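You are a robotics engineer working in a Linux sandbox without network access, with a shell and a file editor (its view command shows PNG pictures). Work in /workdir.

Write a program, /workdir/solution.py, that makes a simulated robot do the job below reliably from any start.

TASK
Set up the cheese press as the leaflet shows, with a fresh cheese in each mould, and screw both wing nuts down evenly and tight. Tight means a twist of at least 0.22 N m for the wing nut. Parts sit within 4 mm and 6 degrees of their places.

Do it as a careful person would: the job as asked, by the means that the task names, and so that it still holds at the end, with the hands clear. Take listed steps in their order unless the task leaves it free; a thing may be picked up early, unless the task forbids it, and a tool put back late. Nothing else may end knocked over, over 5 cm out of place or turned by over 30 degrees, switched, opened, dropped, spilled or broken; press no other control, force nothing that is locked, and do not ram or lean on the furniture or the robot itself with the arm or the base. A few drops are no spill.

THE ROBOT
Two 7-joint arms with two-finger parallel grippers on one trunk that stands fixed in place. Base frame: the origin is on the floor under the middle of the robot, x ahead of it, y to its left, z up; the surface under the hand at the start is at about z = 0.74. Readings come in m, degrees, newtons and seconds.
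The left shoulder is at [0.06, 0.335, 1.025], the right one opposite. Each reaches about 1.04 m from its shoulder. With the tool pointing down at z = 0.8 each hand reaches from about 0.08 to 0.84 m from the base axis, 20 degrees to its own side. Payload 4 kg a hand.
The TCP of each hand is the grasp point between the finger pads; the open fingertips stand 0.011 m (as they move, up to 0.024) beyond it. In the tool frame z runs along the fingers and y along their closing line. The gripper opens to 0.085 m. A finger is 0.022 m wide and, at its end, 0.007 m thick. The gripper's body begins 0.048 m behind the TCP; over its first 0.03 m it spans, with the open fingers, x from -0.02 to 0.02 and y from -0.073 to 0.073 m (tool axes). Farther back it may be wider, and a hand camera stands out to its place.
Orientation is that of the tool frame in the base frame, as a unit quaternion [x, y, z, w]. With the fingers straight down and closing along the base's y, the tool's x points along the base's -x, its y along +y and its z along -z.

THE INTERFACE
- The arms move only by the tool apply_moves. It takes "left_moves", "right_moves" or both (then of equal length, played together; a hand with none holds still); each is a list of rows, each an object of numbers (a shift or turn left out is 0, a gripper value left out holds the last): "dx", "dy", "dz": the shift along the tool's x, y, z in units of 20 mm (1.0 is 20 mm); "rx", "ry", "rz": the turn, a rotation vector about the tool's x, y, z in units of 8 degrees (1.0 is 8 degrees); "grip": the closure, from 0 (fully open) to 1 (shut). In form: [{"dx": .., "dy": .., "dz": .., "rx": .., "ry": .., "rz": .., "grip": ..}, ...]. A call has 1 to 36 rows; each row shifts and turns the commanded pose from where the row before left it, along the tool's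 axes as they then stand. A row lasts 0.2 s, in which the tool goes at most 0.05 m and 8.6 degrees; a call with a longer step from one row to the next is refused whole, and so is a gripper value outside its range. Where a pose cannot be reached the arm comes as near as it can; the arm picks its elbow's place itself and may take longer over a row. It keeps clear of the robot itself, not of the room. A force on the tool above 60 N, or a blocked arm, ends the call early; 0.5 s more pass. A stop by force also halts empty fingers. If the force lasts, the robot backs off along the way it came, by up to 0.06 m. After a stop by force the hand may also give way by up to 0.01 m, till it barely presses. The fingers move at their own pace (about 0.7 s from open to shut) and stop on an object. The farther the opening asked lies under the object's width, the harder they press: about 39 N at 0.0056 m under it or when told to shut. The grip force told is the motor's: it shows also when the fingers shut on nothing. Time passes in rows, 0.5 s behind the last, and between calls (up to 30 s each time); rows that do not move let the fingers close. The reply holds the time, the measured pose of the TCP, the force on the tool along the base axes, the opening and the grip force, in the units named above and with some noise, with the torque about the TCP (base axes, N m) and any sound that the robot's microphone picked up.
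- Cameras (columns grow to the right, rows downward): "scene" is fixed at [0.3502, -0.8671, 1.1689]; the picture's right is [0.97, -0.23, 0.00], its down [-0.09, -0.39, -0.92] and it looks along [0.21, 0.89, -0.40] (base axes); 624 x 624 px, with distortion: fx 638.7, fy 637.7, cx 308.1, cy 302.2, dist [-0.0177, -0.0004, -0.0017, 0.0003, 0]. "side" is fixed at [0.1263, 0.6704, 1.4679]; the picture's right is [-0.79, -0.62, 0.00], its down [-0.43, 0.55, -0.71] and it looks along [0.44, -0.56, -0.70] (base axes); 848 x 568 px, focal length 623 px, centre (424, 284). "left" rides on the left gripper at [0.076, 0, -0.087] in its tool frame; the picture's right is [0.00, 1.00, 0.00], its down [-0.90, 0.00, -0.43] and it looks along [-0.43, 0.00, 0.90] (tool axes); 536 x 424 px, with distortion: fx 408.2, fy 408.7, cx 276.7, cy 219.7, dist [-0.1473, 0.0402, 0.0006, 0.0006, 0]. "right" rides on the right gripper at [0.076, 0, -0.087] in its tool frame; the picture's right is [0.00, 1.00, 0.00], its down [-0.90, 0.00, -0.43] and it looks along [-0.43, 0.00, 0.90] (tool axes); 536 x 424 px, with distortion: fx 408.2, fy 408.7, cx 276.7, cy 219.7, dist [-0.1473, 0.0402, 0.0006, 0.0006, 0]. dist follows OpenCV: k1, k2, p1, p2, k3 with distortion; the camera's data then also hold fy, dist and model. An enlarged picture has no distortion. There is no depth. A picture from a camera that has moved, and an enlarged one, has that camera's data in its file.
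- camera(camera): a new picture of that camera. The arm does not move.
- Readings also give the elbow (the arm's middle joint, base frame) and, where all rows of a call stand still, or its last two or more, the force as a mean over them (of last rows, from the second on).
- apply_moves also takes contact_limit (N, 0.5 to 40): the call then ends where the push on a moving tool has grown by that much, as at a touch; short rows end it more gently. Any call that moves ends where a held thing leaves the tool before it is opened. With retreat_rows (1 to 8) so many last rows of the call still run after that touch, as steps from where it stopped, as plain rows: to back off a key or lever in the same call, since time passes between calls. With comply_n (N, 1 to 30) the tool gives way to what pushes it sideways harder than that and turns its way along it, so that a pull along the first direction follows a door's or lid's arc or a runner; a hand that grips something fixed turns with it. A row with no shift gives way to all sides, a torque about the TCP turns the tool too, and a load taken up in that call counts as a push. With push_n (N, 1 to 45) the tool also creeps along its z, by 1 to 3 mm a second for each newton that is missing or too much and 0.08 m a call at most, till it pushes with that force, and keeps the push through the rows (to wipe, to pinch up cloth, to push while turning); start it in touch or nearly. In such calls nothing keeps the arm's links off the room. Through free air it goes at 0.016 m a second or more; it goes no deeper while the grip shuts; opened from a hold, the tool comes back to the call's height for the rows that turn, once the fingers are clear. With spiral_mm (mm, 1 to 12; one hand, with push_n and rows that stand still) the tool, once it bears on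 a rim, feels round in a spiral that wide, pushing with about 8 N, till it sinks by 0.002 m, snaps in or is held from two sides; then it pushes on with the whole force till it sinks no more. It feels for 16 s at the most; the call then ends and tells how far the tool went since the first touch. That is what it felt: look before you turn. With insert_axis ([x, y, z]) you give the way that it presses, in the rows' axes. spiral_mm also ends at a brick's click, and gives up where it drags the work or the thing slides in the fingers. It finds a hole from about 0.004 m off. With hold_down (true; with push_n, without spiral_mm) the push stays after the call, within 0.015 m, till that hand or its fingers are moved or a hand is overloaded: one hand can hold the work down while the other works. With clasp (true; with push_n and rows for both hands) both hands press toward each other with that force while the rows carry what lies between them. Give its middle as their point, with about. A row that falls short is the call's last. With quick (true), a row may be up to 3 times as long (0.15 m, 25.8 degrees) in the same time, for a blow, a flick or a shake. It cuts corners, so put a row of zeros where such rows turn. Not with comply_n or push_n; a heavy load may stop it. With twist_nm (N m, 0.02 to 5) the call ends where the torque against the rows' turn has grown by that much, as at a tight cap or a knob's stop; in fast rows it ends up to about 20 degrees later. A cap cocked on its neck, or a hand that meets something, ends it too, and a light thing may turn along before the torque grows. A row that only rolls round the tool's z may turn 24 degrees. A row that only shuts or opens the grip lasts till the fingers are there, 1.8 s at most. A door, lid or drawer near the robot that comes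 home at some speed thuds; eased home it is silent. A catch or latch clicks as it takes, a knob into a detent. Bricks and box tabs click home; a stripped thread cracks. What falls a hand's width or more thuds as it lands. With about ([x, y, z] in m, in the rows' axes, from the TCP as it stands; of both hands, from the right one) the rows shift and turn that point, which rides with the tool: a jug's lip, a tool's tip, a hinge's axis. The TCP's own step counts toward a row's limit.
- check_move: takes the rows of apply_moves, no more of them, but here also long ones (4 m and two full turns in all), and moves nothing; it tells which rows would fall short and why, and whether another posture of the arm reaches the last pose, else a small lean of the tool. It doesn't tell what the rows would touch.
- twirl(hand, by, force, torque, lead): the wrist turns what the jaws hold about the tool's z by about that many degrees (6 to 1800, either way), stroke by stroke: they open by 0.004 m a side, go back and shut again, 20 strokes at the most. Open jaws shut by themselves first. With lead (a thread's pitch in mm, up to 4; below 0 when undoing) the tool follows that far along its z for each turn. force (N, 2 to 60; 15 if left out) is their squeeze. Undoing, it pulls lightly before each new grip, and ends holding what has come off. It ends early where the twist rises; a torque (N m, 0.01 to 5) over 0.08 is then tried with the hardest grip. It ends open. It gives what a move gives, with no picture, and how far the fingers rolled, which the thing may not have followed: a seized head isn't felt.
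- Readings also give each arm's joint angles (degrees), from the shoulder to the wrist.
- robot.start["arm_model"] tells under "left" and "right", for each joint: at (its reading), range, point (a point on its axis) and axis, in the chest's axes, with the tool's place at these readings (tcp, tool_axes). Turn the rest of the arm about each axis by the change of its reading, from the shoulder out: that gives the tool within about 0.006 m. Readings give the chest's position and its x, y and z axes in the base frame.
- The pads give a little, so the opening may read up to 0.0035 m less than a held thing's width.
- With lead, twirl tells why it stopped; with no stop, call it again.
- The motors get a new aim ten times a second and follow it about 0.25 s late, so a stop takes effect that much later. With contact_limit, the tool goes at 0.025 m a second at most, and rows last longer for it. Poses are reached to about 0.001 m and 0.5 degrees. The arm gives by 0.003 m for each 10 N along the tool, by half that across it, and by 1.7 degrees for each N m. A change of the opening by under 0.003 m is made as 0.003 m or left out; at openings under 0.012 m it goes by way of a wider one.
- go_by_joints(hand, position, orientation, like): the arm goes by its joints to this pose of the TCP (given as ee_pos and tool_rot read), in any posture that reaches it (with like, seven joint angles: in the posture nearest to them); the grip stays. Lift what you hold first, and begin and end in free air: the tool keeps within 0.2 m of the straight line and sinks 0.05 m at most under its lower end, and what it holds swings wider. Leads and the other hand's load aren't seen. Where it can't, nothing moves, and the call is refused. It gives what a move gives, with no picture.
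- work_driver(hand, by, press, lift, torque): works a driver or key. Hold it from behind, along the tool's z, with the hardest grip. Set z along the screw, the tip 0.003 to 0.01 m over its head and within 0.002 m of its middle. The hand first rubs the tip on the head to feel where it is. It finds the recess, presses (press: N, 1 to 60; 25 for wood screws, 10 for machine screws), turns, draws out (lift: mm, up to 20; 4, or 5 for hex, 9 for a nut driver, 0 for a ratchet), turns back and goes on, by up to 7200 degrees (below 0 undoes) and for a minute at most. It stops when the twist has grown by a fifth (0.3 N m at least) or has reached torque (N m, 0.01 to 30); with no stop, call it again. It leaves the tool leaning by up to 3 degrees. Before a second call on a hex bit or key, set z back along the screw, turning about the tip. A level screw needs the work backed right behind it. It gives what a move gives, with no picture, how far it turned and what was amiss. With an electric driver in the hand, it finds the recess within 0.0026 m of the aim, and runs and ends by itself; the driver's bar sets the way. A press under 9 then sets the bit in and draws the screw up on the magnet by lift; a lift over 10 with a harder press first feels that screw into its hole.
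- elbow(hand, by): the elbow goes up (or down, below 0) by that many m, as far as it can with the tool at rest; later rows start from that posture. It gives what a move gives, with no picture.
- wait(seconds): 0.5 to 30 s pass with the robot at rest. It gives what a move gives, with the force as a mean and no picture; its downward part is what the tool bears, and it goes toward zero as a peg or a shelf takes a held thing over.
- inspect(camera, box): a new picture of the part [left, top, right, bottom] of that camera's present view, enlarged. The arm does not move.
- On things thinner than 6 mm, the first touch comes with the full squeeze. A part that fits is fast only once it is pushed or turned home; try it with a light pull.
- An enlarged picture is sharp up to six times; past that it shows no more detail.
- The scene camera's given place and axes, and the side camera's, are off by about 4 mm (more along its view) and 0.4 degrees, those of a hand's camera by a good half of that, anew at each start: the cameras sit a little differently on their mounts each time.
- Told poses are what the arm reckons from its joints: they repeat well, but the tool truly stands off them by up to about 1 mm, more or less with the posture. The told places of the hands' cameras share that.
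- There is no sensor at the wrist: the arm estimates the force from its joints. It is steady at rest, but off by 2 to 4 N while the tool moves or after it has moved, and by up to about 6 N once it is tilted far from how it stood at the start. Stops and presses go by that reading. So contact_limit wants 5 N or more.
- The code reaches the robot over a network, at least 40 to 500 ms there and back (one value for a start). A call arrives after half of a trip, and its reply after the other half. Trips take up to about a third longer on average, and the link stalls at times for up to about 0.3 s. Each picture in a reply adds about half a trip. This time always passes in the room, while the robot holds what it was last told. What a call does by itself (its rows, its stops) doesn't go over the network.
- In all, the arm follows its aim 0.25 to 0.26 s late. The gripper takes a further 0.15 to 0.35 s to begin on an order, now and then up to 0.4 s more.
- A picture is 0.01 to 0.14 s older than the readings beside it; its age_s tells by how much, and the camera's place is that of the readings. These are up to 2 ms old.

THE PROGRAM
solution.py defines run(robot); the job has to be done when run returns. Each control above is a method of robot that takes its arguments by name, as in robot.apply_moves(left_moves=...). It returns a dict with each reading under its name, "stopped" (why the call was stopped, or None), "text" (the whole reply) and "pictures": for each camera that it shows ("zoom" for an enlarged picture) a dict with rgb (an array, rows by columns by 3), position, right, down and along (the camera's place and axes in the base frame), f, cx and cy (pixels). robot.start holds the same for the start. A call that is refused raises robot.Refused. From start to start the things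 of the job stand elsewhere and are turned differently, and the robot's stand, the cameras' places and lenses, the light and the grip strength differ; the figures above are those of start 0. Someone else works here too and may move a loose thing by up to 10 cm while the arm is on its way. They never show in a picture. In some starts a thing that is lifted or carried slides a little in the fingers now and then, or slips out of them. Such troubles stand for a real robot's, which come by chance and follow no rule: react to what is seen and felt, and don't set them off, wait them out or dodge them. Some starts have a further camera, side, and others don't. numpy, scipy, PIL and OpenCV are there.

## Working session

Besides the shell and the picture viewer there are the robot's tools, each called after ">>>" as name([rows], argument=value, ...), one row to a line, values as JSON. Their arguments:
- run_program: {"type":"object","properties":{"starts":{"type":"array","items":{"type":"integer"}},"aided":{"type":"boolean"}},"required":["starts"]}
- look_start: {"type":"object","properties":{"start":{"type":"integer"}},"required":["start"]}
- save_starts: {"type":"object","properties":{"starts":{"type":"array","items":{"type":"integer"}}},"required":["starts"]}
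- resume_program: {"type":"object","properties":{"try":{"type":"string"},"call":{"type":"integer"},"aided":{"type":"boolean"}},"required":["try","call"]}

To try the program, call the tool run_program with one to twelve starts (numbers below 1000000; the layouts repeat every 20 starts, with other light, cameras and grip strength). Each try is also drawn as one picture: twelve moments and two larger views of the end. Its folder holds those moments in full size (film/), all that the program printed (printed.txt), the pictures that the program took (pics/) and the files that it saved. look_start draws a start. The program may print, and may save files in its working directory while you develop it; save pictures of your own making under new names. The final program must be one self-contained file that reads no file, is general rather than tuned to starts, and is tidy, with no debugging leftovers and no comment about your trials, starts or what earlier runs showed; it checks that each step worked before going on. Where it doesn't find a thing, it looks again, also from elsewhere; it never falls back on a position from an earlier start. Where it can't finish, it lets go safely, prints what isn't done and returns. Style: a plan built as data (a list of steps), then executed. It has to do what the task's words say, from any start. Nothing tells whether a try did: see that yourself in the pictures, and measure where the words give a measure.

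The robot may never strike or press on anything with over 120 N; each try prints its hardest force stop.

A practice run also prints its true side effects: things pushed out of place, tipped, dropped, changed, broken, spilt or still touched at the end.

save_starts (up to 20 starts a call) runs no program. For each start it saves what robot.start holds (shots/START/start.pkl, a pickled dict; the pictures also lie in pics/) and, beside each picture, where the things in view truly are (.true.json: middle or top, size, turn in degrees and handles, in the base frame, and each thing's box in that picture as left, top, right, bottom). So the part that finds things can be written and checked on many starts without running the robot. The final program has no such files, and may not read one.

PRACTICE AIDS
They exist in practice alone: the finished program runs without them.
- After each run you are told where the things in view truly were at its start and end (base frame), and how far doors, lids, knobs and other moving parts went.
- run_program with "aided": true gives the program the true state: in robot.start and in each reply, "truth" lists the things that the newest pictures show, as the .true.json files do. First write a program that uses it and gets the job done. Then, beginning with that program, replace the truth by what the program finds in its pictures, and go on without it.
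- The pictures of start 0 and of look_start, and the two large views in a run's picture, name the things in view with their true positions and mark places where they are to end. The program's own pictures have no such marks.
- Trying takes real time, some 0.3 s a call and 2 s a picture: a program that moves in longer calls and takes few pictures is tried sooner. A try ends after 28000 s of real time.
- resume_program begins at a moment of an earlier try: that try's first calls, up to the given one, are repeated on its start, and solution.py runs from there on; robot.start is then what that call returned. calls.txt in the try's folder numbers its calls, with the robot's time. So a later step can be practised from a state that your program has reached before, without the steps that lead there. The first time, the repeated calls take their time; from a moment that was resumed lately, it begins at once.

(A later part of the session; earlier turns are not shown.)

```bash
cd /workdir; cat src/e_room.py src/f_planner.py
```

```text
# ------------------------------------------------------------------------------------ the room

STOCK = [BASE, LEAFLET, BAR, PAN, BOARD] + 2 * [MOULD, CHEESE, FOLLOWER, PUSHER, WASHER, NUT]
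CELL = 0.004
# The heights over the table of the faces on which a part may lie, and with those between them.
LEVELS = [height * MM for height in (0, 26, 38, 82, 88, 94, 124, 144)]
LIFTS = sorted(LEVELS + [height * MM for height in (13, 52, 67, 109, 155)])
CORNER, FAR_CORNER = np.array([0.15, -0.68]), np.array([1.1, 0.68])

Find = namedtuple("Find", "merit pose rest awry")


class Thing:
    """A thing on the table; its pose is None while it is not known or the thing is in a hand.
    After a fall it may lie awry: on anything, and only roughly as in its rest."""

    def __init__(self, kind, pose=None, rest=UPRIGHT):
        self.kind, self.pose, self.rest = kind, pose, rest
        self.fitted, self.awry, self.last_seen = False, False, None

    @property
    def skin(self):
        return self.pose(self.kind.shape.skin)

    @property
    def middle(self):
        return self.pose(self.kind.shape.middle)

    def lose(self, near=None):
        self.last_seen, self.pose = self.pose.p if near is None else near, None
        self.fitted = self.awry = False

    def assume(self, find):
        self.pose, self.rest, self.awry = find.pose, find.rest, False
        if find.awry:
            self.lie_awry(find.pose)

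    def lie_awry(self, pose):
        """Notes a pose with the rest that is nearest to it, in which the part's x axis is the level one."""
        rests = [rest for rest in (*self.kind.rests, *self.kind.tumbles) if rest is not ON_POST]
        self.rest, self.awry = min(rests, key=lambda rest: abs(rest.tilt - pose.tilt)), True
        tipped = Pose(pose.p, spin(Z, bearing(pose.R[:, 2]) - 90) @ spin(X, -pose.tilt))
        self.pose = pose if not self.rest.tilt else likest(self.kind, pose, tipped) if self.kind.period else tipped


def look_alikes(period, pose, rest=UPRIGHT):
    """The poses in which a part looks the same as in this one."""
    return [pose] if rest.tilt else [pose @ Pose(R=spin(Z, yaw)) for yaw in range(0, 360, period or 15)]


def likest(kind, pose, model, rest=UPRIGHT):
    return max(look_alikes(kind.period, pose, rest), key=lambda alike: np.trace(alike.R.T @ model.R))


def levelled(pose, rest):
    """The pose without any lean, or without any roll about its own axis for a part that lies."""
    if not rest.tilt:
        return Pose.flat(*pose.p, pose.yaw)
    hub = pose(rest.local(rest.p[2] * Z))
    return Pose.flat(*(hub - rest.p[2] * Z), bearing(pose.R[:, 2]) - 90) @ rest


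def cells(points):
    return np.round((points[..., :2].clip(CORNER, FAR_CORNER - CELL) - CORNER) / CELL).astype(np.int32)


def footprints(clouds):
    """A floor plan with each cloud's convex outline filled in."""
    plan = np.zeros(cells(FAR_CORNER)[::-1] + 1, np.uint8)
    for cloud in clouds:
        cv2.fillConvexPoly(plan, cv2.convexHull(cells(cloud)), 1)
    return plan


def plan_values(plan, points):
    return plan[tuple(cells(points).T[::-1])]


class Room:
    """What is known of the things on the table."""

    def __init__(self):
        self.things = [Thing(kind) for kind in STOCK]
        self.base, self.washer_rest = self.things[0], Thing(REST)
        self.press = []
        self.add_to_press(self.base)
        self.table, self.sides = np.zeros((0, 3)), (0.0, 0.0)

    def known(self, without=()):
        return [thing for thing in (*self.things, self.washer_rest) if thing.pose and thing not in without]

    def loose(self, kind):
        return [thing for thing in self.things if thing.kind is kind and not thing.fitted]

    def nearest(self, kind, point):
        return min((part for part in self.press if part.kind is kind), key=lambda part: norm(part.pose.p - point))

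    def part(self, kind, side):
        """The press's part of this kind on the left (1) or right (-1)."""
        return self.nearest(kind, self.base.pose(side * ROD * X))

    def screens(self, target=None):
        """What may hide the target; the base does not hide its own rods."""
        without = [target, self.base] if target and target.kind is ROD_END else [target]
        return [(thing.kind.shape, thing.pose) for thing in self.known(without)]

    def obstacles(self, without=()):
        return Obstacles([thing.skin for thing in self.known(without)], self.sides)

    def add_rods(self):
        self.base.pose = likest(BASE, self.base.pose, Pose(R=spin(Z, 90)))
        for side in (-1, 1):
            self.add_to_press(Thing(ROD_END, self.base.pose @ Pose((side * ROD, 0, ROD_TOP))))

    def add_to_press(self, thing):
        thing.fitted = True
        self.press.append(thing)

    def place(self, thing, pose):
        """Notes a thing's pose; the press moves as a whole, and the washers' rest with a washer on it."""
        move = pose @ thing.pose.inverse()
        if thing.fitted and thing.kind is NUT:
            far_rod = 2 * self.base.pose.p - thing.pose.p
            swing = wrap(bearing(pose.p - far_rod) - bearing(thing.pose.p - far_rod))
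            move = Pose(pose.p - thing.pose.p).turned(swing * Z, pose.p)
        if thing.fitted:
            for part in self.press:
                part.pose = move @ part.pose
        elif thing.rest is ON_POST and self.washer_rest.pose and norm(pose.p - thing.pose.p) > 0.003:
            self.washer_rest.pose = move @ self.washer_rest.pose
        thing.pose = pose

    def take_stock(self, views, wanted, least):
        """Searches views from above for the wanted things, which must not be known at present."""
        chart, finds = Chart(views, CORNER, FAR_CORNER), []
        for kind in dict.fromkeys(thing.kind for thing in wanted):
            for rest in kind.rests:
                for score, guess in chart.search(kind, rest, 2 * STOCK.count(kind) + 1):
                    if score > 0.1:
                        found = fit(views, kind.shape, guess, on_table(kind, rest, 0.006, 6), self.screens())
                        finds.append((np.sqrt(score * found.quality), kind, rest, found.pose))
        for score, kind, rest, pose in sorted(finds, key=lambda find: -find[0]):
            missing = [thing for thing in wanted if thing.kind is kind and not thing.pose]
            taken = footprints(thing.skin for thing in self.known([self.washer_rest]))
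            if missing and score > least and plan_values(taken, pose(kind.shape.skin)).mean() < 0.3:
                missing[0].pose, missing[0].rest = pose, rest
        posts = [thing.pose.p for thing in self.loose(WASHER) if thing.pose and thing.rest is ON_POST]
        if len(posts) == 2 and norm(posts[0] - posts[1]) < 0.06:
            self.washer_rest.pose = Pose.flat(*np.mean(posts, 0)[:2], TABLE, bearing(posts[0] - posts[1]))
        self.note_table()

    def whereabouts(self, views, thing, near, reach, heights=(0, 0)):
        """Where views suggest that a lost thing lies, in any way and about so high over the table; best first."""
        kind, count, reach = thing.kind, 3 + int(5 * reach), reach + thing.kind.shape.size.max() / 2
        chart = Chart(views, np.maximum(near[:2] - reach, CORNER), np.minimum(near[:2] + reach, FAR_CORNER))
        lifts = [lift for lift in LIFTS if heights[0] - 0.005 < lift < heights[1] + 0.005]
        guesses = [(score if self.sides[0] < guess.p[1] < self.sides[1] else score / 2, guess, rest, lift in LEVELS)
                   for rest in (*kind.rests, *kind.tumbles) for lift in (lifts[:1] if rest is ON_POST else lifts)
                   for score, guess in chart.search(kind, rest, count, lift) if score and self.may_lie(thing, guess, 0.011)]
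        finds = []
        for score, guess, rest, on_a_face in sorted(guesses, key=lambda guess: -guess[0])[:15 + 2 * count]:
            trials = [(guess, anyhow(kind, guess, 0.008, 14), 1.0, True)]
            if on_a_face and rest in kind.rests:
                trials += [(guess, on_table(kind, rest, 0.006, 6), 1.1, False)]
            elif on_a_face and 89 < rest.tilt < 115 and not kind.period:
                turned = [guess.turned(yaw * Z, guess(kind.shape.middle)) for yaw in range(0, 360, 90)]
                trials += [(pose, on_table(kind, rest, 0.006, 22), 1.1, True) for pose in turned]
            for pose, free, weight, awry in trials:
                found = fit(views, kind.shape, pose, free, self.screens())
                match = found.quality * min(1, found.seen / len(views) / 0.4)
                if self.may_lie(thing, found.pose):
                    finds.append(Find(weight * np.cbrt(score * match ** 2), found.pose, rest, awry))
        return sorted(finds, key=lambda find: -find.merit)

    def may_lie(self, thing, pose, leeway=0.005):
        """Whether a thing could lie there: on something, and not in anything."""
        shape = thing.kind.shape
        skin, middle = pose(shape.skin), pose(shape.middle)
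        gap = skin[:, 2].min() - TABLE
        for other in self.known([thing]):
            if other.kind is thing.kind and norm(other.middle - middle) < max(0.025, 0.9 * shape.size.min()):
                return False
            gap = min(gap, shape.distance(pose.local(other.skin)), other.kind.shape.distance(other.pose.local(skin)))
        return abs(gap) < leeway

    def note_table(self):
        """All between the places where parts have been seen is table; furniture may stand close beside that."""
        points = np.vstack([self.table] + [thing.skin for thing in self.known() if thing.kind is not LEAFLET])
        if len(points):
            right = points[:, 1].min() - (0.02 if len(self.table) else 0.09)
            self.sides = min(self.sides[0], right), max(self.sides[1], points[:, 1].max() + 0.02)
            self.table = points[cv2.convexHull(points[:, :2].astype(np.float32), returnPoints=False).ravel()]

    def free_table(self, without=()):
        """A floor plan of how far each place on the table is from the nearest thing."""
        things = footprints(thing.skin for thing in self.known(without))
        return cv2.distanceTransform(1 - things, cv2.DIST_L2, 3) * CELL * footprints([self.table])

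    def detour(self, line):
        """The bend that keeps a load over free table and away from the rods, as far as that is worth it."""
        gaps, rods = self.free_table(), self.base.pose(RODS)

        def risk(bend):
            points = line + bend
            by_rod = norm(points[:, None, :2] - rods[:, :2]).min(1) < 0.09
            risks = 1 + 3 * (plan_values(gaps, points) < 0.025) + 4 * by_rod + 99 * (points[:, 0] < 0.27)
            return risks[1:] @ norm(np.diff(points, axis=0))

        bulges = itertools.product(np.arange(-4, 3) * 0.04, np.arange(-2, 3) * 0.04, [0])
        return min((np.outer(4 * SHARES * (1 - SHARES), bulge) for bulge in bulges), key=risk)

    def free_spots(self, thing, rest):
        """Lists of poses in which the thing could be set down, one list for each place, the best place first."""
        gaps, skin = self.free_table([thing]), thing.kind.shape.skin[::3]
        period = 360 if rest.tilt else thing.kind.period
        spots = []
        for x, y in itertools.product(np.arange(0.28, 0.7, 0.025), np.arange(-0.35, 0.36, 0.05)):
            poses = [Pose.flat(x, y, TABLE, yaw) @ rest for yaw in range(0, period or 1, 30)]
            rooms = [plan_values(gaps, pose(skin)).min() for pose in poses]
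            if max(rooms) > 0.012:
                merit = min(max(rooms), 0.07) - 0.08 * np.hypot(x - 0.42, y)
                spots.append((merit, [pose for pose, room in zip(poses, rooms) if room > 0.012]))
        return [poses for _, poses in sorted(spots, key=lambda spot: -spot[0])]


class Obstacles:
    """Points that a hand has to keep clear of, with the table and whatever stands to both sides of the parts."""

    def __init__(self, clouds, sides):
        self.points, self.sides = np.vstack([np.zeros((0, 3))] + clouds).T.astype(np.float32, order="C"), sides

    def gaps(self, tool, boxes, floor=TABLE):
        """For each box riding on the tool, how far it is from the nearest obstacle."""
        centres, halves = (boxes[:, 1] + boxes[:, 0]) / 2, (boxes[:, 1] - boxes[:, 0]) / 2
        lows, highs = (tool(centres) + sign * halves @ np.abs(tool.R.T) for sign in (-1, 1))
        beside = np.minimum(lows[:, 1] - self.sides[0], self.sides[1] - highs[:, 1])
        gaps = np.minimum(lows[:, 2] - floor, np.maximum(beside, lows[:, 2] - TABLE - 0.24))
        near = ((self.points > lows.min(0)[:, None] - 0.035) & (self.points < highs.max(0)[:, None] + 0.035)).all(0)
        if near.any():
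            x, y, z = (np.abs(along - centre[:, None]) - half[:, None]
                       for along, centre, half in zip(tool.local(self.points[:, near].T).T, centres.T, halves.T))
            gaps = np.minimum(gaps, np.maximum(np.maximum(x, y), z).min(1))
        return gaps

    def squeeze(self, tool, opening):
        """How cramped the empty hand is at a pose; infinite if it may touch something."""
        spare = self.gaps(tool, hand_boxes(opening)) - BOX_MARGINS
        return np.inf if spare.min() < 0 else 0.5 * ((1 - spare / 0.012).clip(0) ** 2)[::2].sum()


# ------------------------------------------------------------------------------ grips and carries

# Widths between the pads: of the part, on the way to it, as asked for when holding, and to let go.
Jaws = namedtuple("Jaws", "width opening squeeze release")
# The tool's pose in the part's frame, the point it pinches, and whether the part can be fitted from this grip.
Grip = namedtuple("Grip", "tool point jaws cost fine")
# A pose to bring a part to: how high it starts to go in, how far above it it is let go, and its turn on the way in.
Goal = namedtuple("Goal", "pose rest entry drop swing fine", defaults=(0.0, 0.0, 0.0, False))
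Carry = namedtuple("Carry", "cost hand thing grip pick goal")

APPROACH, HOVER = 0.035, 0.008
DISC = "the follower's disc"
# The greatest tilts at which parts may be let go and still fall onto their feet.
SLANTS = {NUT: (28,), MOULD: (28,), CHEESE: (28,), PUSHER: (28,), FOLLOWER: (28, 45, 55), WASHER: (28, 45), BAR: (45,)}
JAWS = {kind: Jaws(*np.array(widths) * MM) for kind, widths in {
    PAN: (2, 25, 0, 20), BOARD: (14, 35, 0, 30), MOULD: (60, 80, 0, 70), CHEESE: (51, 72, 49.6, 62),
    FOLLOWER: (16, 35, 0, 28), PUSHER: (38, 58, 0, 50), BAR: (34, 47, 0, 45), WASHER: (28, 44, 0, 38),
    NUT: (48, 64, 0, 60), DISC: (52, 72, 0, 64)}.items()}


def pinches(point, yaws, floor, jaws, rest=UPRIGHT, rolls=(0,), cost=0.0, fine=True):
    """Grips on a point of a resting part, in millimetres, with the pads' lowest corner at the height floor."""
    point = np.array(point) * MM
    for yaw, pitch, roll in itertools.product(yaws, (0, 10, -10, 20, -20, 30, -30), rolls):
        R = spin(spin(Z, yaw)[:, 0], roll) @ pointing(yaw, pitch)
        corner = PAD_HALF * abs(R[2, 0]) + (jaws.opening / 2 + 0.007) * abs(R[2, 1])
        depth = (point[2] - floor * MM - corner) / -R[2, 2]
        tool = rest.inverse() @ Pose(point + (depth - fingertip(jaws.width)) * R[:, 2], R)
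        awkward = cost + 0.04 * abs(pitch) + 0.02 * max(0, -pitch) + 0.1 * abs(roll)
        if depth > 0:
            yield Grip(tool, rest.local(point), jaws, awkward, fine and abs(pitch) <= 20 and not roll)


def bar_grips():
    for side, (offset, cost) in itertools.product((-1, 1), ((50, 0.0), (70, 0.8), (100, 1.5))):
        point, yaw = (side * offset, 0, 13), 90 + 90 * side
        yield from pinches(point, [yaw], 2.5, JAWS[BAR], UPRIGHT, (0, 7, -7, 14, -14), cost, offset < 80)
        yield from pinches(point, [yaw + 180], 2.5, JAWS[BAR], UPRIGHT, (0, 7, -7, 14, -14), cost + 0.5, False)


def lying_nut_grips(rest, length):
    """Endwise, to move the nut, and by its wing tips, of which one may lie right on the table."""
    endwise = Jaws(length * MM, 0.036, 0.0, 0.028)
    yield from pinches((0, -3, 9), (0, 180), 1.5, endwise, rest, cost=1.0, fine=False)
    for slant, side in itertools.product((0,) if rest is NUT_ROLLED else range(-30, 51, 10), (1, -1)):
        R = pointing(90 * side, slant * side)
        edge, y = (-side, max(3.5, 12 - 0.3 * slant)) if slant > 0 else (side, -5 - 0.2 * slant)
        tool = Pose(np.array([0, y, 0.4]) * MM - R @ (edge * PAD_HALF, 0, fingertip(JAWS[NUT].width)), R)
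        yield Grip(rest.inverse() @ tool, 0.015 * Z, JAWS[NUT], 0.01 * (50 - slant) + 0.3 * (side < 0), False)


def tumbled_grips(kind, rest, height, jaws):
    """Across a round part that has tipped over, best slanted from its top's side; or endwise, to move it."""
    point, top, length = height * MM * Z, kind.shape.size[0] / MM, kind.shape.bounds[1, 2]
    if round(rest.tilt) == 90 and kind is not FOLLOWER:
        endwise = Jaws(length, length + 0.018, (length - 0.0008) * bool(jaws.squeeze), length + 0.012)
        yield from pinches((0, 0, top - 10), (0, 180), max(top / 2 - 8, top - 24), endwise, rest, cost=1.0, fine=False)
    for slant, side, depth in itertools.product(range(-45, 61, 15), (1, -1), (0.008, 0.004)):
        R = pointing(90 * side, slant * side)
        tool = Pose(rest(point) + (depth - fingertip(jaws.width)) * R[:, 2], R)
        cost = 0.01 * abs(slant - rest.tilt / 2) + 0.3 * (side < 0) + 0.5 * (depth < 0.008)
        yield Grip(rest.inverse() @ tool, point, jaws, cost, False)


GRIPS = {key: sorted(grips, key=lambda grip: grip.cost) for key, grips in {
    (PAN, UPRIGHT): [*pinches((20, 46, 13), [180], 7, JAWS[PAN]), *pinches((-20, 46, 13), [0], 7, JAWS[PAN])],
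    (BOARD, UPRIGHT): pinches((0, 0, 26), range(0, 180, 30), 17, JAWS[BOARD]),
    (MOULD, UPRIGHT): pinches((0, 0, 38), [0], 25, JAWS[MOULD]),
    (CHEESE, UPRIGHT): pinches((0, 0, 37), [0], 29, JAWS[CHEESE]),
    (FOLLOWER, UPRIGHT): pinches((0, 0, 23), [0], 15, JAWS[FOLLOWER]),
    (PUSHER, UPRIGHT): pinches((0, 0, 20), [0], 10, JAWS[PUSHER]),
    (BAR, UPRIGHT): bar_grips(),
    (WASHER, ON_POST): pinches((0, 0, 2), [0], -4, JAWS[WASHER]),
    (WASHER, UPRIGHT): pinches((0, 0, 3.5), [0], 1.1, JAWS[WASHER]),
    (NUT, UPRIGHT): pinches((0, 0, 14), [90], 5, JAWS[NUT]),
    (NUT, NUT_LYING): lying_nut_grips(NUT_LYING, 16),
    (NUT, NUT_ROLLED): lying_nut_grips(NUT_ROLLED, 16.5),
    (NUT, NUT_SLUMPED): lying_nut_grips(NUT_SLUMPED, 18.8),
    (BAR, *BAR.tumbles): [grip for x in (-40, 0, 40) for grip in pinches(
        (x, 0, 26), (0, 180), 17, Jaws(0.02, 0.04, 0.0, 0.05), *BAR.tumbles, fine=False)],
    **{(kind, rest): tumbled_grips(kind, rest, height, JAWS[like])
       for kind, height, like in ((MOULD, 36, MOULD), (CHEESE, 30, CHEESE), (FOLLOWER, 6, DISC), (PUSHER, 20, PUSHER),
                                  (WASHER, 2, WASHER)) for rest in kind.tumbles}}.items()}


def resting_pose(goal, held):
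    """The tool's pose that brings a part, held at this pose, to where it is let go."""
    return (goal.pose @ held.inverse()).shifted(goal.drop * Z)


class Planner:
    """Chooses hand, grip and goal for one thing, by way of free spots on the table if need be."""

    def __init__(self, room, hands, thing, failures):
        self.room, self.hands, self.thing, self.failures = room, hands, thing, failures
        self.obstacles = room.obstacles([thing])

    def cheapest(self, hand, options, opening):
        """The cost and the choice of the best option: a choice, its own cost, and the tool's poses for it."""
        strained = []
        for choice, cost, tools in options:
            if hand.strain(tools[0]) < np.inf:
                cost += sum(norm(tools[0].p - failed.p) < 0.03 and norm(turn_of(tools[0].R.T @ failed.R)) < 25
                            for failed in self.failures)
                strained.append((cost + max(map(hand.strain, tools)), choice, tools))
        best = np.inf, None
        for cost, choice, tools in sorted(strained, key=lambda option: option[0]):
            above = [tools[0].shifted(rise * Z) for rise in (0.025, 0.055, 0.085, 0.12)]
            for share, poses in (1, tools), (0.5, above):
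                if cost < best[0]:
                    cost += share * max(self.obstacles.squeeze(tool, opening) for tool in poses)
            if cost < best[0]:
                best = cost, choice
        return best

    def best_pick(self, hand, grip, pose, rest):
        options = [(part, 0.0, [part @ grip.tool, (part @ grip.tool).shifted(APPROACH * Z)])
                   for part in look_alikes(self.thing.kind.period, pose, rest)]
        return self.cheapest(hand, options, grip.jaws.opening)

    def ways_to(self, goal):
        """The goals that come to the same as this one. A part that is let go at a slant settles on its foot."""
        kind = self.thing.kind
        slants = SLANTS[kind] if self.thing.rest.tilt and goal.rest is UPRIGHT and not goal.fine else ()
        slanted = [kind.tipped(slant) for slant in slants]
        for pose in look_alikes(0 if goal.swing else kind.period, goal.pose, goal.rest):
            yield goal._replace(pose=pose)
            for rest in slanted:
                yield goal._replace(pose=pose @ Pose(R=rest.R), drop=rest.p[2] + 0.0006)

    def best_goal(self, hand, grip, held, goals):
        options = []
        for goal in (way for goal in goals if grip.fine or not goal.fine for way in self.ways_to(goal)):
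            tool = resting_pose(goal, held)
            tools = [tool, tool.shifted((goal.entry + HOVER) * Z)]
            tools += [tool.turned(-share * goal.swing * Z, goal.pose.p) for share in (0.5, 1) if goal.swing]
            if abs(tool.R[2, 1]) < 0.75:
                options.append((goal, 0.017 * goal.pose.tilt * (goal.rest is UPRIGHT), tools))
        return self.cheapest(hand, options, grip.jaws.release)

    def best_carry(self, pose, rest, goals, memory):
        """The cheapest single carry from a pose to one of the goals; memory keeps what the goals cost."""
        best = Carry(np.inf, *[None] * 5)
        for grip, hand in itertools.product(GRIPS[self.thing.kind, rest], self.hands):
            key = hand, grip.tool.p.tobytes(), grip.tool.R.tobytes(), grip.fine
            if grip.cost >= best.cost or memory.get(key, [0])[0] + grip.cost >= best.cost:
                continue
            cost, part = self.best_pick(hand, grip, pose, rest)
            if grip.cost + cost < best.cost:
                if key not in memory:
                    memory[key] = self.best_goal(hand, grip, grip.tool.inverse(), goals)
                if grip.cost + cost + memory[key][0] < best.cost:
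                    best = Carry(grip.cost + cost + memory[key][0], hand, self.thing, grip, part, memory[key][1])
        return best

    def free_spots(self, rest):
        """Goals on the table, place by place. The fingers reach below a washer, so it is let go higher."""
        drop = 0.0055 if self.thing.kind is WASHER else 0.0
        return [[Goal(pose, rest, drop=drop) for pose in poses] for poses in self.room.free_spots(self.thing, rest)]

    def stepping_stones(self, goals, rest, limit, places):
        """Free spots, at so many places at most, from which one carry leads to one of the goals."""
        stones, memory = [], {}
        for spots in self.free_spots(rest)[:8 * places] if goals else []:
            good = [spot for spot in spots if self.best_carry(spot.pose, rest, goals, memory).cost < limit]
            stones, places = stones + good, places - bool(good)
            if not places:
                break
        return stones

    def on_its_side(self):
        """The rest in which the thing is put down if it cannot be stood up at once."""
        if self.thing.kind is NUT:
            return [NUT_ROLLED] * bool(self.thing.rest.tilt)
        return [rest for rest in self.thing.kind.tumbles if abs(rest.tilt - 90) < 1 and self.thing.rest.tilt]

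    def spot_for_load(self, hand):
        """A free spot on the table on which the hand can put what it holds."""
        grip = hand.load.grip
        for held, rest in itertools.product((hand.load.pose, grip.tool.inverse()), (UPRIGHT, *self.on_its_side())):
            options = [self.best_goal(hand, grip, held, spots) for spots in self.free_spots(rest)]
            ranked = [(cost + 0.03 * rank, goal) for rank, (cost, goal) in enumerate(options) if cost < np.inf]
            if ranked:
                return min(ranked, key=lambda option: option[0])[1]
        raise GiveUp(f"there is no room to put the {self.thing.kind.name} down")

    def next_carry(self, seat):
        """The first of the fewest carries that bring the thing to its seat, with easy ones preferred."""
        thing = self.thing
        for limit, places in (3.5, 5), (6.0, 5), (np.inf, 5), (np.inf, 150):
            goals = [seat]
            for rest in (UPRIGHT, *self.on_its_side(), None):
                carry = self.best_carry(thing.pose, thing.rest, goals, {})
                if carry.cost < limit:
                    return carry._replace(cost=carry.cost + 10 * (not carry.goal.fine) + 10 * bool(carry.goal.rest.tilt))
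                if rest is None:
                    break
                goals = self.stepping_stones(goals, rest, limit, places)
        return None
```

```bash
cd /workdir; cat src/g_pilot.py
```

```text
# ---------------------------------------------------------------------- getting about and looking

OVER_PARTS, OVER_PRESS = TABLE + 0.058, TABLE + ROD_TOP + 0.007
STRAIGHT_DOWN = 25.5
SURVEY = (0.40, 0.14), (0.68, 0.14), (0.68, 0.42), (0.40, 0.42)
SIDESTEPS = sorted(itertools.product((0, 0.02, 0.045, -0.025), (0, -0.03, 0.03, -0.07, 0.07)), key=norm)
CONVINCING, LIKELY, CLEAR = 0.33, 0.47, 0.55
# How far a held part may turn about its own axes: as a rule, and when it has slid.
PLAY = {PAN: [(0, 0, 0.5), (0, 0, 1.5)], BAR: [(0, 0, 0.5), (0, 0, 1.5)],
        BOARD: [(0, 0, 3), (0, 0, 9)], NUT: [(0, 7, 5), (0, 8, 20)]}


class Missing(Trouble):
    """A thing is not where it was last seen."""

    def __init__(self, thing):
        super().__init__(f"the {thing.kind.name} is not where it was")
        self.thing = thing


class Pilot:
    """Takes the hands round the room without touching anything, and keeps the room up to date."""

    def __init__(self, robot):
        self.hands = Hand(robot, "left", 1), Hand(robot, "right", -1)
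        self.room, self.poor_views = Room(), []

    def legs(self, hand, goal):
        """Up, across and down; a load is carried no higher than it takes to clear what is in its way."""
        obstacles, turn = self.room.obstacles(), hand.turn_to(goal)
        spare = min(0.02, (norm(level(goal.p - hand.aim.p)) + 0.003 * abs(turn)) / 5)
        poses = list(map(hand.line(hand.aim, goal, turn), SHARES))
        line = np.array([pose.p for pose in poses])
        points = line + (self.room.detour(line) if hand.load else 0)
        if hand.load:
            points[:, 2] = line[:, 2].min()
        spares = np.minimum(spare, 0.007 + norm(points[:, None, :2] - points[[0, -1], :2]).min(1) / 6)
        needs = [hand.raised(Pose(point, pose.R), obstacles, TABLE + 2 * spare, least).p[2]
                 for point, pose, least in zip(points, poses, spares)]
        needs[0], needs[-1] = max(needs[0], line[0, 2]), max(needs[-1], line[-1, 2])
        points[:, 2] = (needs - (norm(points[:, None, :2] - points[:, :2]) - 0.035).clip(0)).max(1)
        start, end = Pose(points[0], hand.aim.R), Pose(points[-1], goal.R)
        legs = [hand.way(hand.aim, start, step=0.025), hand.way(hand.aim, goal, turn, detour=points - line),
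                hand.way(end, goal, step=0.016)]
        return [leg for leg, rise in zip(legs, (start.p - hand.aim.p, Z, end.p - goal.p)) if rise[2] > 1e-6]

    def go(self, hand, goal, opening=None):
        """Goes to a pose; once more if the wrist has flipped over on the way, as it may after a flat lean."""
        for again in (False, True):
            if hand.wrist_flipped:
                hand.unwind()
            elif again:
                break
            hand.play([pose for leg in self.legs(hand, goal) for pose in leg + leg[-1:]], opening)

    def come_over(self, hand, goal):
        """Goes to stand above a pose, if it is more than a small correction away."""
        if norm(level(goal.p - hand.aim.p)) > 0.006:
            self.go(hand, goal.shifted(max(0, hand.aim.p[2] - goal.p[2]) * Z))

    def park(self, hand):
        if not hand.parked:
            self.go(hand, Pose((0.38, 0.44 * hand.side, 1.06), pointing(180)))
            hand.parked = True

    def travel(self, hand, goal, opening=None):
        """Goes to a pose with the other hand out of the way."""
        for other in self.hands:
            if other is not hand:
                self.park(other)
        self.go(hand, goal, opening)

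    def vantage(self, hand, work, things, floor, opening=None):
        """A clear pose near the place of work from which the camera tells best where the things are."""
        obstacles, ahead = self.room.obstacles(), unit(level(-work.R[:, 0]))
        best = np.inf, None
        for back, aside in SIDESTEPS:
            tool = work.shifted(aside * np.cross(Z, ahead) - back * ahead)
            cost = 0.006 * np.hypot(back, aside)
            if cost > best[0] - 0.0006:
                break
            tool = hand.leaned(hand.raised(tool, obstacles, floor, 0.002, opening))
            sight = Sight(hand.lens, tool @ hand.mount, hand.in_the_way(tool, opening))
            cost += 0.002 * sum(norm(sight.camera.p - place) < 0.018 for place in self.poor_views)
            for thing in things:
                free = on_table(thing.kind, thing.rest, 0.005, 3)
                trace = Trace(sight, thing.kind.shape, thing.pose, free, self.room.screens(thing))
                seen = trace.weights.sum() / thing.kind.shape.edges[:, 6].sum()
                cost += (3 * doubt_of(thing.kind.shape, thing.pose, free, trace.firmness())
                         + 0.005 * norm(sight.camera.p - thing.pose.p) + 0.003 * max(0, 0.5 - seen)) / len(things)
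            best = min(best, (cost, tool), key=lambda option: option[0])
        return best[1]

    def locate(self, views, thing, shift=0.005, turn=3):
        """Corrects a thing's pose from views, the newest of which has to show it."""
        shape, screens, options = thing.kind.shape, self.room.screens(thing), []
        for leeway, merit in (1, 1.15), (2.5, 1):
            for rest in (NUT_LYING, NUT_SLUMPED) if thing.rest.tilt else (thing.rest,):
                guess = thing.pose @ thing.rest.inverse() @ rest
                free = on_table(thing.kind, rest, leeway * shift, leeway * turn)
                if rest is NUT_LYING:
                    free = np.vstack([free, freedom(turns=[20 * guess.R[:, 2]])])
                found = fit(views[-1:], shape, guess, free, screens)
                options.append((merit * found.quality, found, rest))
            _, found, rest = max(options, key=lambda option: option[0])
            if found.quality > CLEAR:
                break
        if found.quality < CONVINCING or found.doubt > 0.001:
            self.poor_views.append(views[-1].camera.p)
            raise Missing(thing)
        if len(views) > 1:
            found = fit(views, shape, found.pose, on_table(thing.kind, rest, 0.002, 1), screens)
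        thing.rest = NUT_ROLLED if rest is NUT_LYING and abs(found.pose.R[2, 0]) > 0.1 else rest
        self.room.place(thing, levelled(found.pose, rest))

    def examine(self, views, thing):
        """Corrects the pose of a loose thing that may not lie as it should."""
        kind, screens = thing.kind, self.room.screens(thing)
        found = fit(views, kind.shape, thing.pose, anyhow(kind, thing.pose, 0.008, 10), screens)
        if not thing.awry:
            plain = fit(views, kind.shape, thing.pose, on_table(kind, thing.rest, 0.005, 6), screens)
            if plain.quality > min(CLEAR, found.quality / 1.25):
                return self.locate(views, thing)
        found = fit(views, kind.shape, found.pose, anyhow(kind, found.pose, 0.005, 8), screens)
        if found.quality < LIKELY or found.doubt > 0.0025 or not self.room.may_lie(thing, found.pose, 0.007):
            raise Missing(thing)
        thing.lie_awry(found.pose)

    def look_closely(self, thing, yaw=180):
        """A view of a thing from near by, taken by the empty hand that is nearer to it."""
        hand = min(self.hands, key=lambda hand: (bool(hand.load), norm(hand.shoulder - thing.pose.p)))
        work = Pose(thing.pose.p + 0.06 * Z, pointing(yaw))
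        self.travel(hand, self.vantage(hand, work, [thing], OVER_PARTS, 0.07), 0.07)
        return hand.look()[0]

    def check_hold(self, hand, view, tool):
        """Corrects from a view how the part sits in the fingers; tells whether it was made out there."""
        thing, grip, held = hand.load
        taken, (usual, slid) = tool @ grip.tool.inverse(), PLAY.get(thing.kind, [(0, 0, 0)] * 2)
        pinch, (across, closing, down) = taken(grip.point), tool.R.T
        view.screens, options = view.screens[:1], []
        for pose, shift, swing, play, merit in [(tool @ held, 0.002, 1.5, usual, 1.08), (tool @ held, 0.008, 12, slid, 1),
                                                (taken.shifted(0.003 * down), 0.008, 12, slid, 1)]:
            turns = [swing * closing] + [turn for turn in (pose.R * play).T if turn.any()]
            free = freedom([shift * across, shift / 2 * down, 0.0006 * closing], turns, pose.p - pinch)
            found = fit([view], thing.kind.shape, pose, free, self.room.screens(thing))
            risen = (pinch - found.pose(grip.point)) @ down > 0.003
            options.append((merit * found.quality * (0.85 if risen else 1), found))
        _, found = max(options, key=lambda option: option[0])
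        if found.quality > CONVINCING:
            hand.load = hand.load._replace(pose=tool.inverse() @ found.pose)
        elif hand.squeeze < 1:
            raise Slipped(f"the {thing.kind.name} is no longer between the fingers")
        else:
            self.poor_views.append(view.camera.p)
        view.screens = hand.in_the_way(tool)
        return found.quality > CONVINCING

    def off_the_rods(self, view, bar):
        """Whether a view shows the base swung out from under the crossbar, which is held at this pose."""
        base = self.room.base
        found = fit([view], BASE.shape, base.pose, on_table(BASE, UPRIGHT, 0.014, 8), self.room.screens(base))
        rods = likest(BASE, found.pose, bar)(RODS)
        return found.quality > CONVINCING and norm((rods - bar(RODS))[:, :2]).max() > 0.012

    def look_down(self, hand, x, y, height):
        """A view from straight above a place."""
        tool = Pose(R=pointing(180, STRAIGHT_DOWN))
        self.travel(hand, tool.shifted((x, y, height) - tool(hand.mount.p)), None if hand.load else FULL_OPENING)
        return hand.look()[0]

    def make_out(self, thing, find):
        """Looks closely from two sides at a place where a lost thing may be; tells whether it is there."""
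        thing.assume(find)
        middle, foot = thing.middle, thing.skin[:, 2].min() - TABLE
        views = [self.look_closely(thing, yaw) for yaw in (135, 225)]
        thing.pose = None
        finds = self.room.whereabouts(views, thing, middle, 0.04, (foot - 0.03, foot + 0.03))
        if finds and finds[0].merit > 0.41:
            thing.assume(finds[0])
            with contextlib.suppress(Missing):
                self.examine(views, thing)
                self.room.note_table()
                return True
        thing.pose = None
        return False

    def follow_up(self, thing, finds):
        """Tries the three likeliest places for a lost thing."""
        tried = []
        for find in finds:
            place = find.pose(thing.kind.shape.middle)
            if find.merit > 0.34 and len(tried) < 3 and all(norm(level(place - other)) > 0.035 for other in tried):
                if self.make_out(thing, find):
                    return
                tried.append(place)

    def look_round(self, near):
        """Views from above of all round a point."""
        x, y = near[:2].clip((0.33, -0.5), (0.68, 0.5))
        hand = min(self.hands, key=lambda hand: (bool(hand.load), -hand.side * y))
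        y = hand.side * max(hand.side * y, -0.15)
        return [self.look_down(hand, x + dx, y + dy, 1.17) for dx, dy in ((-0.05, 0.05), (-0.05, -0.05), (0.03, 0))]

    def search(self, wanted):
        """Looks for things that are not known: first round where they were, then all over, from new places."""
        strays = [thing for thing in wanted if thing.last_seen is not None]
        for thing in strays:
            near, heights = thing.last_seen, (0, thing.last_seen[2] - TABLE + 0.025)
            self.follow_up(thing, self.room.whereabouts(self.look_round(near), thing, near, 0.15, heights))
        for ahead, outward, least in (0, 0, 0.33), (-0.06, 0.07, 0.29), (0.03, -0.08, 0.25):
            wanted = [thing for thing in wanted if not thing.pose]
            if wanted:
                views = [self.look_down(hand, x + ahead, (y + outward) * hand.side, 1.19)
                         for hand in self.hands for x, y in SURVEY]
                self.room.take_stock(views, [thing for thing in wanted if thing not in strays], least)
                for thing in (thing for thing in wanted if thing in strays):
                    self.follow_up(thing, self.room.whereabouts(views, thing, thing.last_seen, 1.0))
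        return [thing for thing in wanted if not thing.pose]

    def find_press(self):
        """Finds the base again, and with it all that stands on it."""
        room, before = self.room, self.room.base.pose
        for hand in self.hands:
            hand.rise(max(0, 1.03 - hand.aim.p[2]))
        views = self.look_round(before.p)
        seats = {part: before.inverse() @ part.pose for part in room.press}
        for part in seats:
            part.pose = None
        finds = [find for find in room.whereabouts(views, room.base, before.p, 0.15) if find.merit > 0.36 and not find.awry]
        for part, seat in seats.items():
            part.pose = (likest(BASE, finds[0].pose, before) if finds else before) @ seat
        if not finds:
            raise Trouble("the press is not made out")
```

```bash
cd /workdir; cat src/h_job.py
```

```text
# -------------------------------------------------------------------------------------- the job

# Where a part belongs: on which side, at which place in which part's frame, and by which parts it is aimed.
Seat = namedtuple("Seat", "kind side support at guides floors entry drop swing")

FORK, FORK_HEIGHT, FORK_PLAY, FORK_LEAD = 0.022, 0.007, 38.8, 12.0
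WRIST_SWEEP = 135


class Job:
    """The steps of the job. After a Trouble, each can be taken up again from the state that it left."""

    def __init__(self, robot):
        self.pilot = Pilot(robot)
        self.room, self.hands = self.pilot.room, self.pilot.hands
        self.failures, self.misses = [], 0

    def planner(self, thing):
        return Planner(self.room, self.hands, thing, self.failures)

    def take_stock(self):
        for hand in self.hands:
            hand.rise(max(0, 1.09 - hand.aim.p[2]), 0.03)
            hand.calibrate()
        missing = self.pilot.search([thing for thing in self.room.things if not thing.pose])
        names = [thing.kind.name for thing in missing if thing.kind is not LEAFLET]
        if names:
            raise GiveUp("nowhere to be seen: " + ", ".join(names))
        self.room.add_rods()

    # ---- picking up

    def choose(self, seat):
        """The next carry toward the seat: of a part that is in the way, or else of the one that is easiest."""
        carries = [self.planner(thing).next_carry(self.goal_of(seat)) for thing in self.room.loose(seat.kind) if thing.pose]
        if not any(carries):
            raise GiveUp(f"no hand can get at the {seat.kind.name}")
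        return min(filter(None, carries), key=lambda carry: (carry.thing.last_seen is None, carry.cost))

    def pick_up(self, carry):
        """Takes the part, unless a close look shows it too far off for the grip that was planned."""
        hand, thing, grip, jaws = carry.hand, carry.thing, carry.grip, carry.grip.jaws
        rest, tool = thing.rest, carry.pick @ grip.tool
        self.failures.append(tool)
        vantage = self.pilot.vantage(hand, tool.shifted(APPROACH * Z), [thing], OVER_PARTS, jaws.opening)
        self.pilot.travel(hand, vantage, jaws.opening)
        if thing.awry:
            self.pilot.examine([hand.look()[0]], thing)
        else:
            self.pilot.locate([hand.look()[0]], thing, 0.007, 10)
        part = likest(thing.kind, thing.pose, carry.pick, rest)
        if thing.rest is not rest or norm(part.p - carry.pick.p) > 0.007 or norm(turn_of(part.R.T @ carry.pick.R)) > 9:
            self.failures.pop()
            return False
        tool = part @ grip.tool
        self.pilot.come_over(hand, tool)
        if hand.feel(tool, 8) > 0.002:
            raise Trouble(f"the fingers met something on their way to the {thing.kind.name}")
        if not hand.grasp(jaws):
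            width = hand.opening
            hand.open_to(jaws.opening)
            if width < jaws.width / 2:
                raise Missing(thing)
            raise Trouble(f"the fingers shut to {width / MM:.1f} mm on the {thing.kind.name}")
        hand.load = Load(thing, grip, grip.tool.inverse().shifted(hand.pose.local(tool.p) * (1, 0, 1)))
        thing.lose()
        self.failures.pop()
        hand.rise(APPROACH)
        return True

    # ---- putting down

    def goal_of(self, seat):
        support = self.room.part(seat.support, seat.side).pose
        return Goal(support @ Pose(seat.at), UPRIGHT, seat.entry, seat.drop, seat.swing, True)

    def line_up(self, hand, goal, seat):
        """Looks at the part and its seat together, from above each of the seat's floors, and corrects the goal."""
        turn, views = self.goal_of(seat).pose.inverse() @ goal.pose, []
        for floor in seat.floors:
            hover = resting_pose(goal, hand.load.pose).shifted((goal.entry + HOVER) * Z)
            guides = [self.room.nearest(kind, hover.p) for kind in seat.guides]
            self.pilot.travel(hand, self.pilot.vantage(hand, hover, guides, floor))
            view, tool = hand.look()
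            if not self.pilot.check_hold(hand, view, tool):
                raise Trouble(f"the {seat.kind.name} is not made out between the fingers")
            views.append(view)
            for guide in guides:
                self.pilot.locate(views, guide)
            goal = goal._replace(pose=self.goal_of(seat).pose @ turn)
        return goal

    def nudged(self, pose, hand):
        """After a miss, the aim is varied a little; the crossbar's about the rod that the camera sees."""
        if self.misses == 1:
            return pose
        if hand.load.thing.kind is BAR and self.misses < 4:
            rod = self.room.nearest(ROD_END, hand.pose(hand.mount.p))
            return pose.turned(0.45 * (-1) ** self.misses * Z, rod.pose.p)
        return pose.shifted(0.001 * spin(Z, 120 * self.misses)[:, 0])

    def lower(self, hand, goal):
        """Feels the part down into place, and sees on the way that it has not caught on an edge; gives the last view."""
        kind, rest = hand.load.thing.kind, resting_pose(goal, hand.load.pose)
        self.pilot.come_over(hand, rest)
        for height, allowed in [(goal.entry - 0.007, 0.003), (0, 0.006)] if goal.entry > 0.015 else [(0, 0.003)]:
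            if hand.feel(rest.shifted((height - 0.0006) * Z)) > 0.0022 and kind in (WASHER, NUT):
                hand.wriggle()
                rod = self.room.nearest(ROD_END, goal.pose.p)
                self.room.place(rod, rod.pose.shifted(level(hand.pose(hand.load.pose.p) - rod.pose.p)))
            view, tool = hand.look()
            self.pilot.check_hold(hand, view, tool)
            above = ((tool @ hand.load.pose)(kind.shape.skin) - goal.pose(kind.shape.skin))[:, 2] - goal.drop - height
            if above.max() > allowed:
                raise Trouble(f"the {kind.name} stays {above.max() / MM:.1f} mm above its place")
            if kind is BAR and self.pilot.off_the_rods(view, tool @ hand.load.pose):
                raise Trouble("the crossbar is not on both rods")
        return view

    def centre(self, hand, view, side):
        """Shifts the held part within its play toward its place over the base, so that the plays do not add up."""
        base = self.room.base
        found = fit([view], BASE.shape, base.pose, on_table(BASE, UPRIGHT, 0.005, 2), self.room.screens(base))
        off = level(found.pose(side * STACK * X) - hand.pose(hand.load.pose.p))
        if found.quality > CONVINCING and 0.001 < norm(off) < 0.007:
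            centred = Pose(hand.pose.p + unit(off) * min(norm(off), 0.002), hand.aim.R)
            hand.rise(0.002)
            hand.feel(centred)

    def let_go(self, hand, goal):
        thing, grip, held = hand.load
        pose = levelled(hand.pose @ held, goal.rest)
        thing.pose = pose.shifted((goal.pose.p[2] - pose.p[2]) * Z)
        thing.rest, hand.load = goal.rest, None
        hand.open_to(grip.jaws.release)
        hand.rise(0.03)
        return thing

    def set_down(self, hand, goal):
        """Puts the held part on the table."""
        self.failures.append(resting_pose(goal, hand.load.pose))
        self.pilot.travel(hand, resting_pose(goal, hand.load.pose).shifted((OVER_PARTS - TABLE) * Z))
        self.pilot.check_hold(hand, *hand.look())
        rest = resting_pose(goal, hand.load.pose).shifted(-0.0006 * Z)
        self.pilot.come_over(hand, rest)
        if hand.feel(rest) > 0.003 and hand.feel(rest) > 0.012:
            raise Trouble(f"the {hand.load.thing.kind.name} met something on its way down to the table")
        self.failures.pop()
        self.let_go(hand, goal)

    def seated(self, thing, seat):
        """Counts a loose part to the press if it sits in the seat."""
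        place = self.goal_of(seat).pose
        if not thing.pose or norm(level(thing.pose.p - place.p)) > 0.0045:
            return False
        turn = wrap(thing.pose.yaw - place.yaw, thing.kind.period) if thing.kind.period and not seat.swing else 0
        if abs(thing.pose.p[2] - place.p[2]) > 0.003 or max(abs(turn), thing.pose.tilt) > 5:
            return False
        thing.pose = Pose.flat(*thing.pose.p[:2], place.p[2], likest(thing.kind, thing.pose, place).yaw)
        thing.rest, thing.awry = UPRIGHT, False
        self.room.add_to_press(thing)
        return True

    def confirm(self, hand, thing, seat):
        """Sees that the part which was let go sits in its place; if it seems not to, looks from another side too."""
        self.pilot.travel(hand, self.pilot.vantage(hand, hand.aim, [thing], TABLE))
        views, expected = [hand.look()[0]], thing.pose
        with contextlib.suppress(Missing):
            self.pilot.examine(views, thing)
            if self.seated(thing, seat):
                return
        thing.pose, thing.rest, thing.awry = expected, UPRIGHT, False
        views.append(self.pilot.look_closely(thing, 130 if yaw_and_lean(hand.aim.R)[0] < 0 else 230))
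        self.pilot.examine(views, thing)
        if not self.seated(thing, seat):
            raise Trouble(f"the {thing.kind.name} does not sit in its place")

    def fit_part(self, seat):
        """Brings a part to its seat, by way of the table if it has to be turned or to change hands."""
        for _ in range(10):
            hand = next((hand for hand in self.hands if hand.load), None)
            if hand:
                thing, grip, held = hand.load
                _, goal = self.planner(thing).best_goal(hand, grip, held, [self.goal_of(seat)])
                if not goal or self.misses >= 4:
                    goal = self.planner(thing).spot_for_load(hand)
            else:
                parts = self.room.loose(seat.kind)
                if self.pilot.search([thing for thing in parts if not thing.pose]):
                    raise GiveUp(f"a {seat.kind.name} is nowhere to be seen")
                if any(self.seated(thing, seat) for thing in parts):
                    return
                carry = self.choose(seat)
                hand, goal, self.misses = carry.hand, carry.goal, 0
                if not self.pick_up(carry):
                    continue
            if not goal.fine:
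                self.set_down(hand, goal)
                continue
            self.misses += 1
            goal = self.line_up(hand, goal, seat)
            view = self.lower(hand, goal._replace(pose=self.nudged(goal.pose, hand)))
            if seat.kind in (BOARD, MOULD, PUSHER):
                self.centre(hand, view, seat.side)
            if not seat.swing:
                return self.confirm(hand, self.let_go(hand, goal), seat)
            hand.screw_on(seat.swing)
            return self.room.add_to_press(self.let_go(hand, goal))
        raise Trouble(f"the {seat.kind.name} gets no nearer to its place")

    # ---- screwing down

    def fork_pose(self, hand, nut):
        """The nearly shut fingers astride the nut's wings, with room for a long turn of the wrist."""
        hub = nut.pose.p + (FORK_HEIGHT + 0.006) * Z
        poses = [hand.leaned(Pose(hub + (fingertip(FORK) - 0.006) * Z, pointing(nut.pose.yaw - FORK_LEAD + half)), hub)
                 for half in (0, 180)]
        return max(poses, key=lambda pose: (hand.heading(pose) - WRIST_SWEEP) % 360)

    def stroke(self, nut, degrees, pace, twist):
        """Drives the nut round by at most so many degrees; gives the twist that stopped it (or 0) and the turn."""
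        hand = min(self.hands, key=lambda hand: max(0.68, norm(hand.arm(self.fork_pose(hand, nut)))) + 0.001 * hand.parked)
        self.pilot.travel(hand, self.fork_pose(hand, nut).shifted(0.024 * Z), FORK)
        self.pilot.locate([hand.look()[0]], nut, 0.004, 25)
        fork = self.fork_pose(hand, nut)
        if hand.feel(fork) > 0.003:
            raise Trouble("the fingers do not get astride the wing nut")
        slack = FORK_PLAY - FORK_LEAD
        degrees = min(degrees, hand.heading(fork) + WRIST_SWEEP - slack)
        hand.play(hand.roll(slack - 6, 8))
        free = hand.torque[2]
        stopped = hand.play(hand.roll(degrees + 6, pace), twist_nm=twist)
        loaded = hand.torque[2]
        rolled = wrap(yaw_and_lean(fork.R)[0] - yaw_and_lean(hand.pose.R)[0] - 150) + 150
        turned = max(0, rolled - slack)
        nut.pose = nut.pose.turned(-turned * Z).shifted(-turned / 360 * THREAD_PITCH * Z)
        eased = hand.roll(-12, 6)
        hand.play(eased + hand.way(eased[-1], eased[-1].shifted(0.024 * Z), step=0.012))
        return loaded - (free + hand.torque[2]) / 2 if stopped else 0.0, turned

    def run_down(self, side):
        """Spins a nut down to just above its washer."""
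        nut, height = self.room.part(NUT, side), self.room.part(WASHER, side).pose.p[2] + 0.0046
        while (degrees := (nut.pose.p[2] - height) / THREAD_PITCH * 360) > 30:
            twist, _ = self.stroke(nut, degrees, 20, 0.6)
            if twist:
                raise Trouble("the wing nut met a twist on its way down")

    def tighten(self, degrees, pace, twist, give, times):
        """Drives the nuts by turns, till each has so many times borne most of the twist and given way only so far."""
        firm = {side: [] for side in BOTH}
        for _ in range(16):
            for side, twists in firm.items():
                borne, turned = self.stroke(self.room.part(NUT, side), degrees, pace, twist)
                if borne > 0.6 * twist and turned < give:
                    twists.append(borne)
            if all(len(twists) >= times for twists in firm.values()):
                return print("twist at the nuts: " + ", ".join(f"{max(twists):.2f} N m" for twists in firm.values()))
        raise GiveUp("the wing nuts do not get tight")

    def stand_clear(self):
        for hand in self.hands:
            self.pilot.park(hand)

    # ---- when something goes wrong

    def recover(self, trouble):
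        """Backs off from the work, and forgets what has turned out wrong."""
        for hand in self.hands:
            if hand.load and isinstance(trouble, Slipped):
                thing, grip, held = hand.load
                thing.lose((hand.pose @ held).p)
                hand.load = None
                hand.open_to(grip.jaws.opening)
            if isinstance(trouble, Short) and trouble.hand is hand:
                hand.unwind()
            elif not hand.parked and not isinstance(trouble, Missing):
                hand.rise(0.04)
        if isinstance(trouble, Missing) and trouble.thing.fitted:
            self.pilot.find_press()
        elif isinstance(trouble, Missing):
            trouble.thing.lose()

    def perform(self, step, setbacks):
        trouble = None
        for _ in range(TRIES):
            try:
                if trouble:
                    self.recover(trouble)
                return step.action(self, *step.details)
            except setbacks as setback:
                trouble = setback
                print(f"{step.words}: {trouble}")
        raise GiveUp(f"it went wrong {TRIES} times")

    def put_load_down(self):
        for hand in self.hands:
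            if hand.load:
                self.set_down(hand, self.planner(hand.load.thing).spot_for_load(hand))
        self.stand_clear()


# ------------------------------------------------------------------------------------- the plan

Step = namedtuple("Step", "words action details")

TRIES = 12
SIDES = {-1: "right ", 0: "", 1: "left "}


def fittings(kind, sides, support, x, z, entry, guides=None, floors=(TABLE,), drop=0, swing=0):
    """The steps that fit a part on each side, with the lengths in millimetres."""
    return [Step(f"fit the {SIDES[side]}{kind.name}", Job.fit_part, [
        Seat(kind, side, support, (side * x * MM, 0, z * MM), guides or [support], floors, entry * MM, drop * MM, swing)])
        for side in sides]


MIDDLE, BOTH = (0,), (-1, 1)
PLAN = [
    Step("find the parts", Job.take_stock, []),
    *fittings(PAN, MIDDLE, BASE, x=0, z=26, entry=8, floors=(OVER_PRESS, TABLE)),
    *fittings(BOARD, MIDDLE, PAN, x=0, z=4, entry=16),
    *fittings(MOULD, BOTH, BOARD, x=46, z=8, entry=5),
    *fittings(CHEESE, BOTH, MOULD, x=0, z=0, entry=27, drop=23),
    *fittings(FOLLOWER, BOTH, MOULD, x=0, z=44, entry=6),
    *fittings(PUSHER, BOTH, FOLLOWER, x=0, z=12, entry=19),
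    *fittings(BAR, MIDDLE, BASE, x=0, z=124, entry=34, guides=[BASE, ROD_END]),
    *fittings(WASHER, BOTH, ROD_END, x=0, z=-14, entry=8, drop=6, guides=[BAR, ROD_END]),
    *fittings(NUT, BOTH, ROD_END, x=0, z=-3.4, entry=4, swing=120, guides=[WASHER, ROD_END]),
    *[Step(f"run the {SIDES[side]}wing nut down", Job.run_down, [side]) for side in BOTH],
    Step("draw both nuts snug", Job.tighten, [100, 3, 0.35, 180, 1]),
    Step("tighten both nuts", Job.tighten, [40, 1.2, 0.62, 18, 2]),
    Step("take the hands away", Job.stand_clear, []),
]


def run(robot):
    job, setbacks = Job(robot), (Trouble, robot.Refused)
    for number, step in enumerate(PLAN):
        try:
            job.perform(step, setbacks)
        except GiveUp as reason:
            print(f"Giving up: {reason}. Not done: " + "; ".join(left.words for left in PLAN[number:]))
            with contextlib.suppress(GiveUp):
                job.perform(Step("let go", Job.put_load_down, []), setbacks)
            return
    print("The press is set up and both wing nuts are tight.")
```

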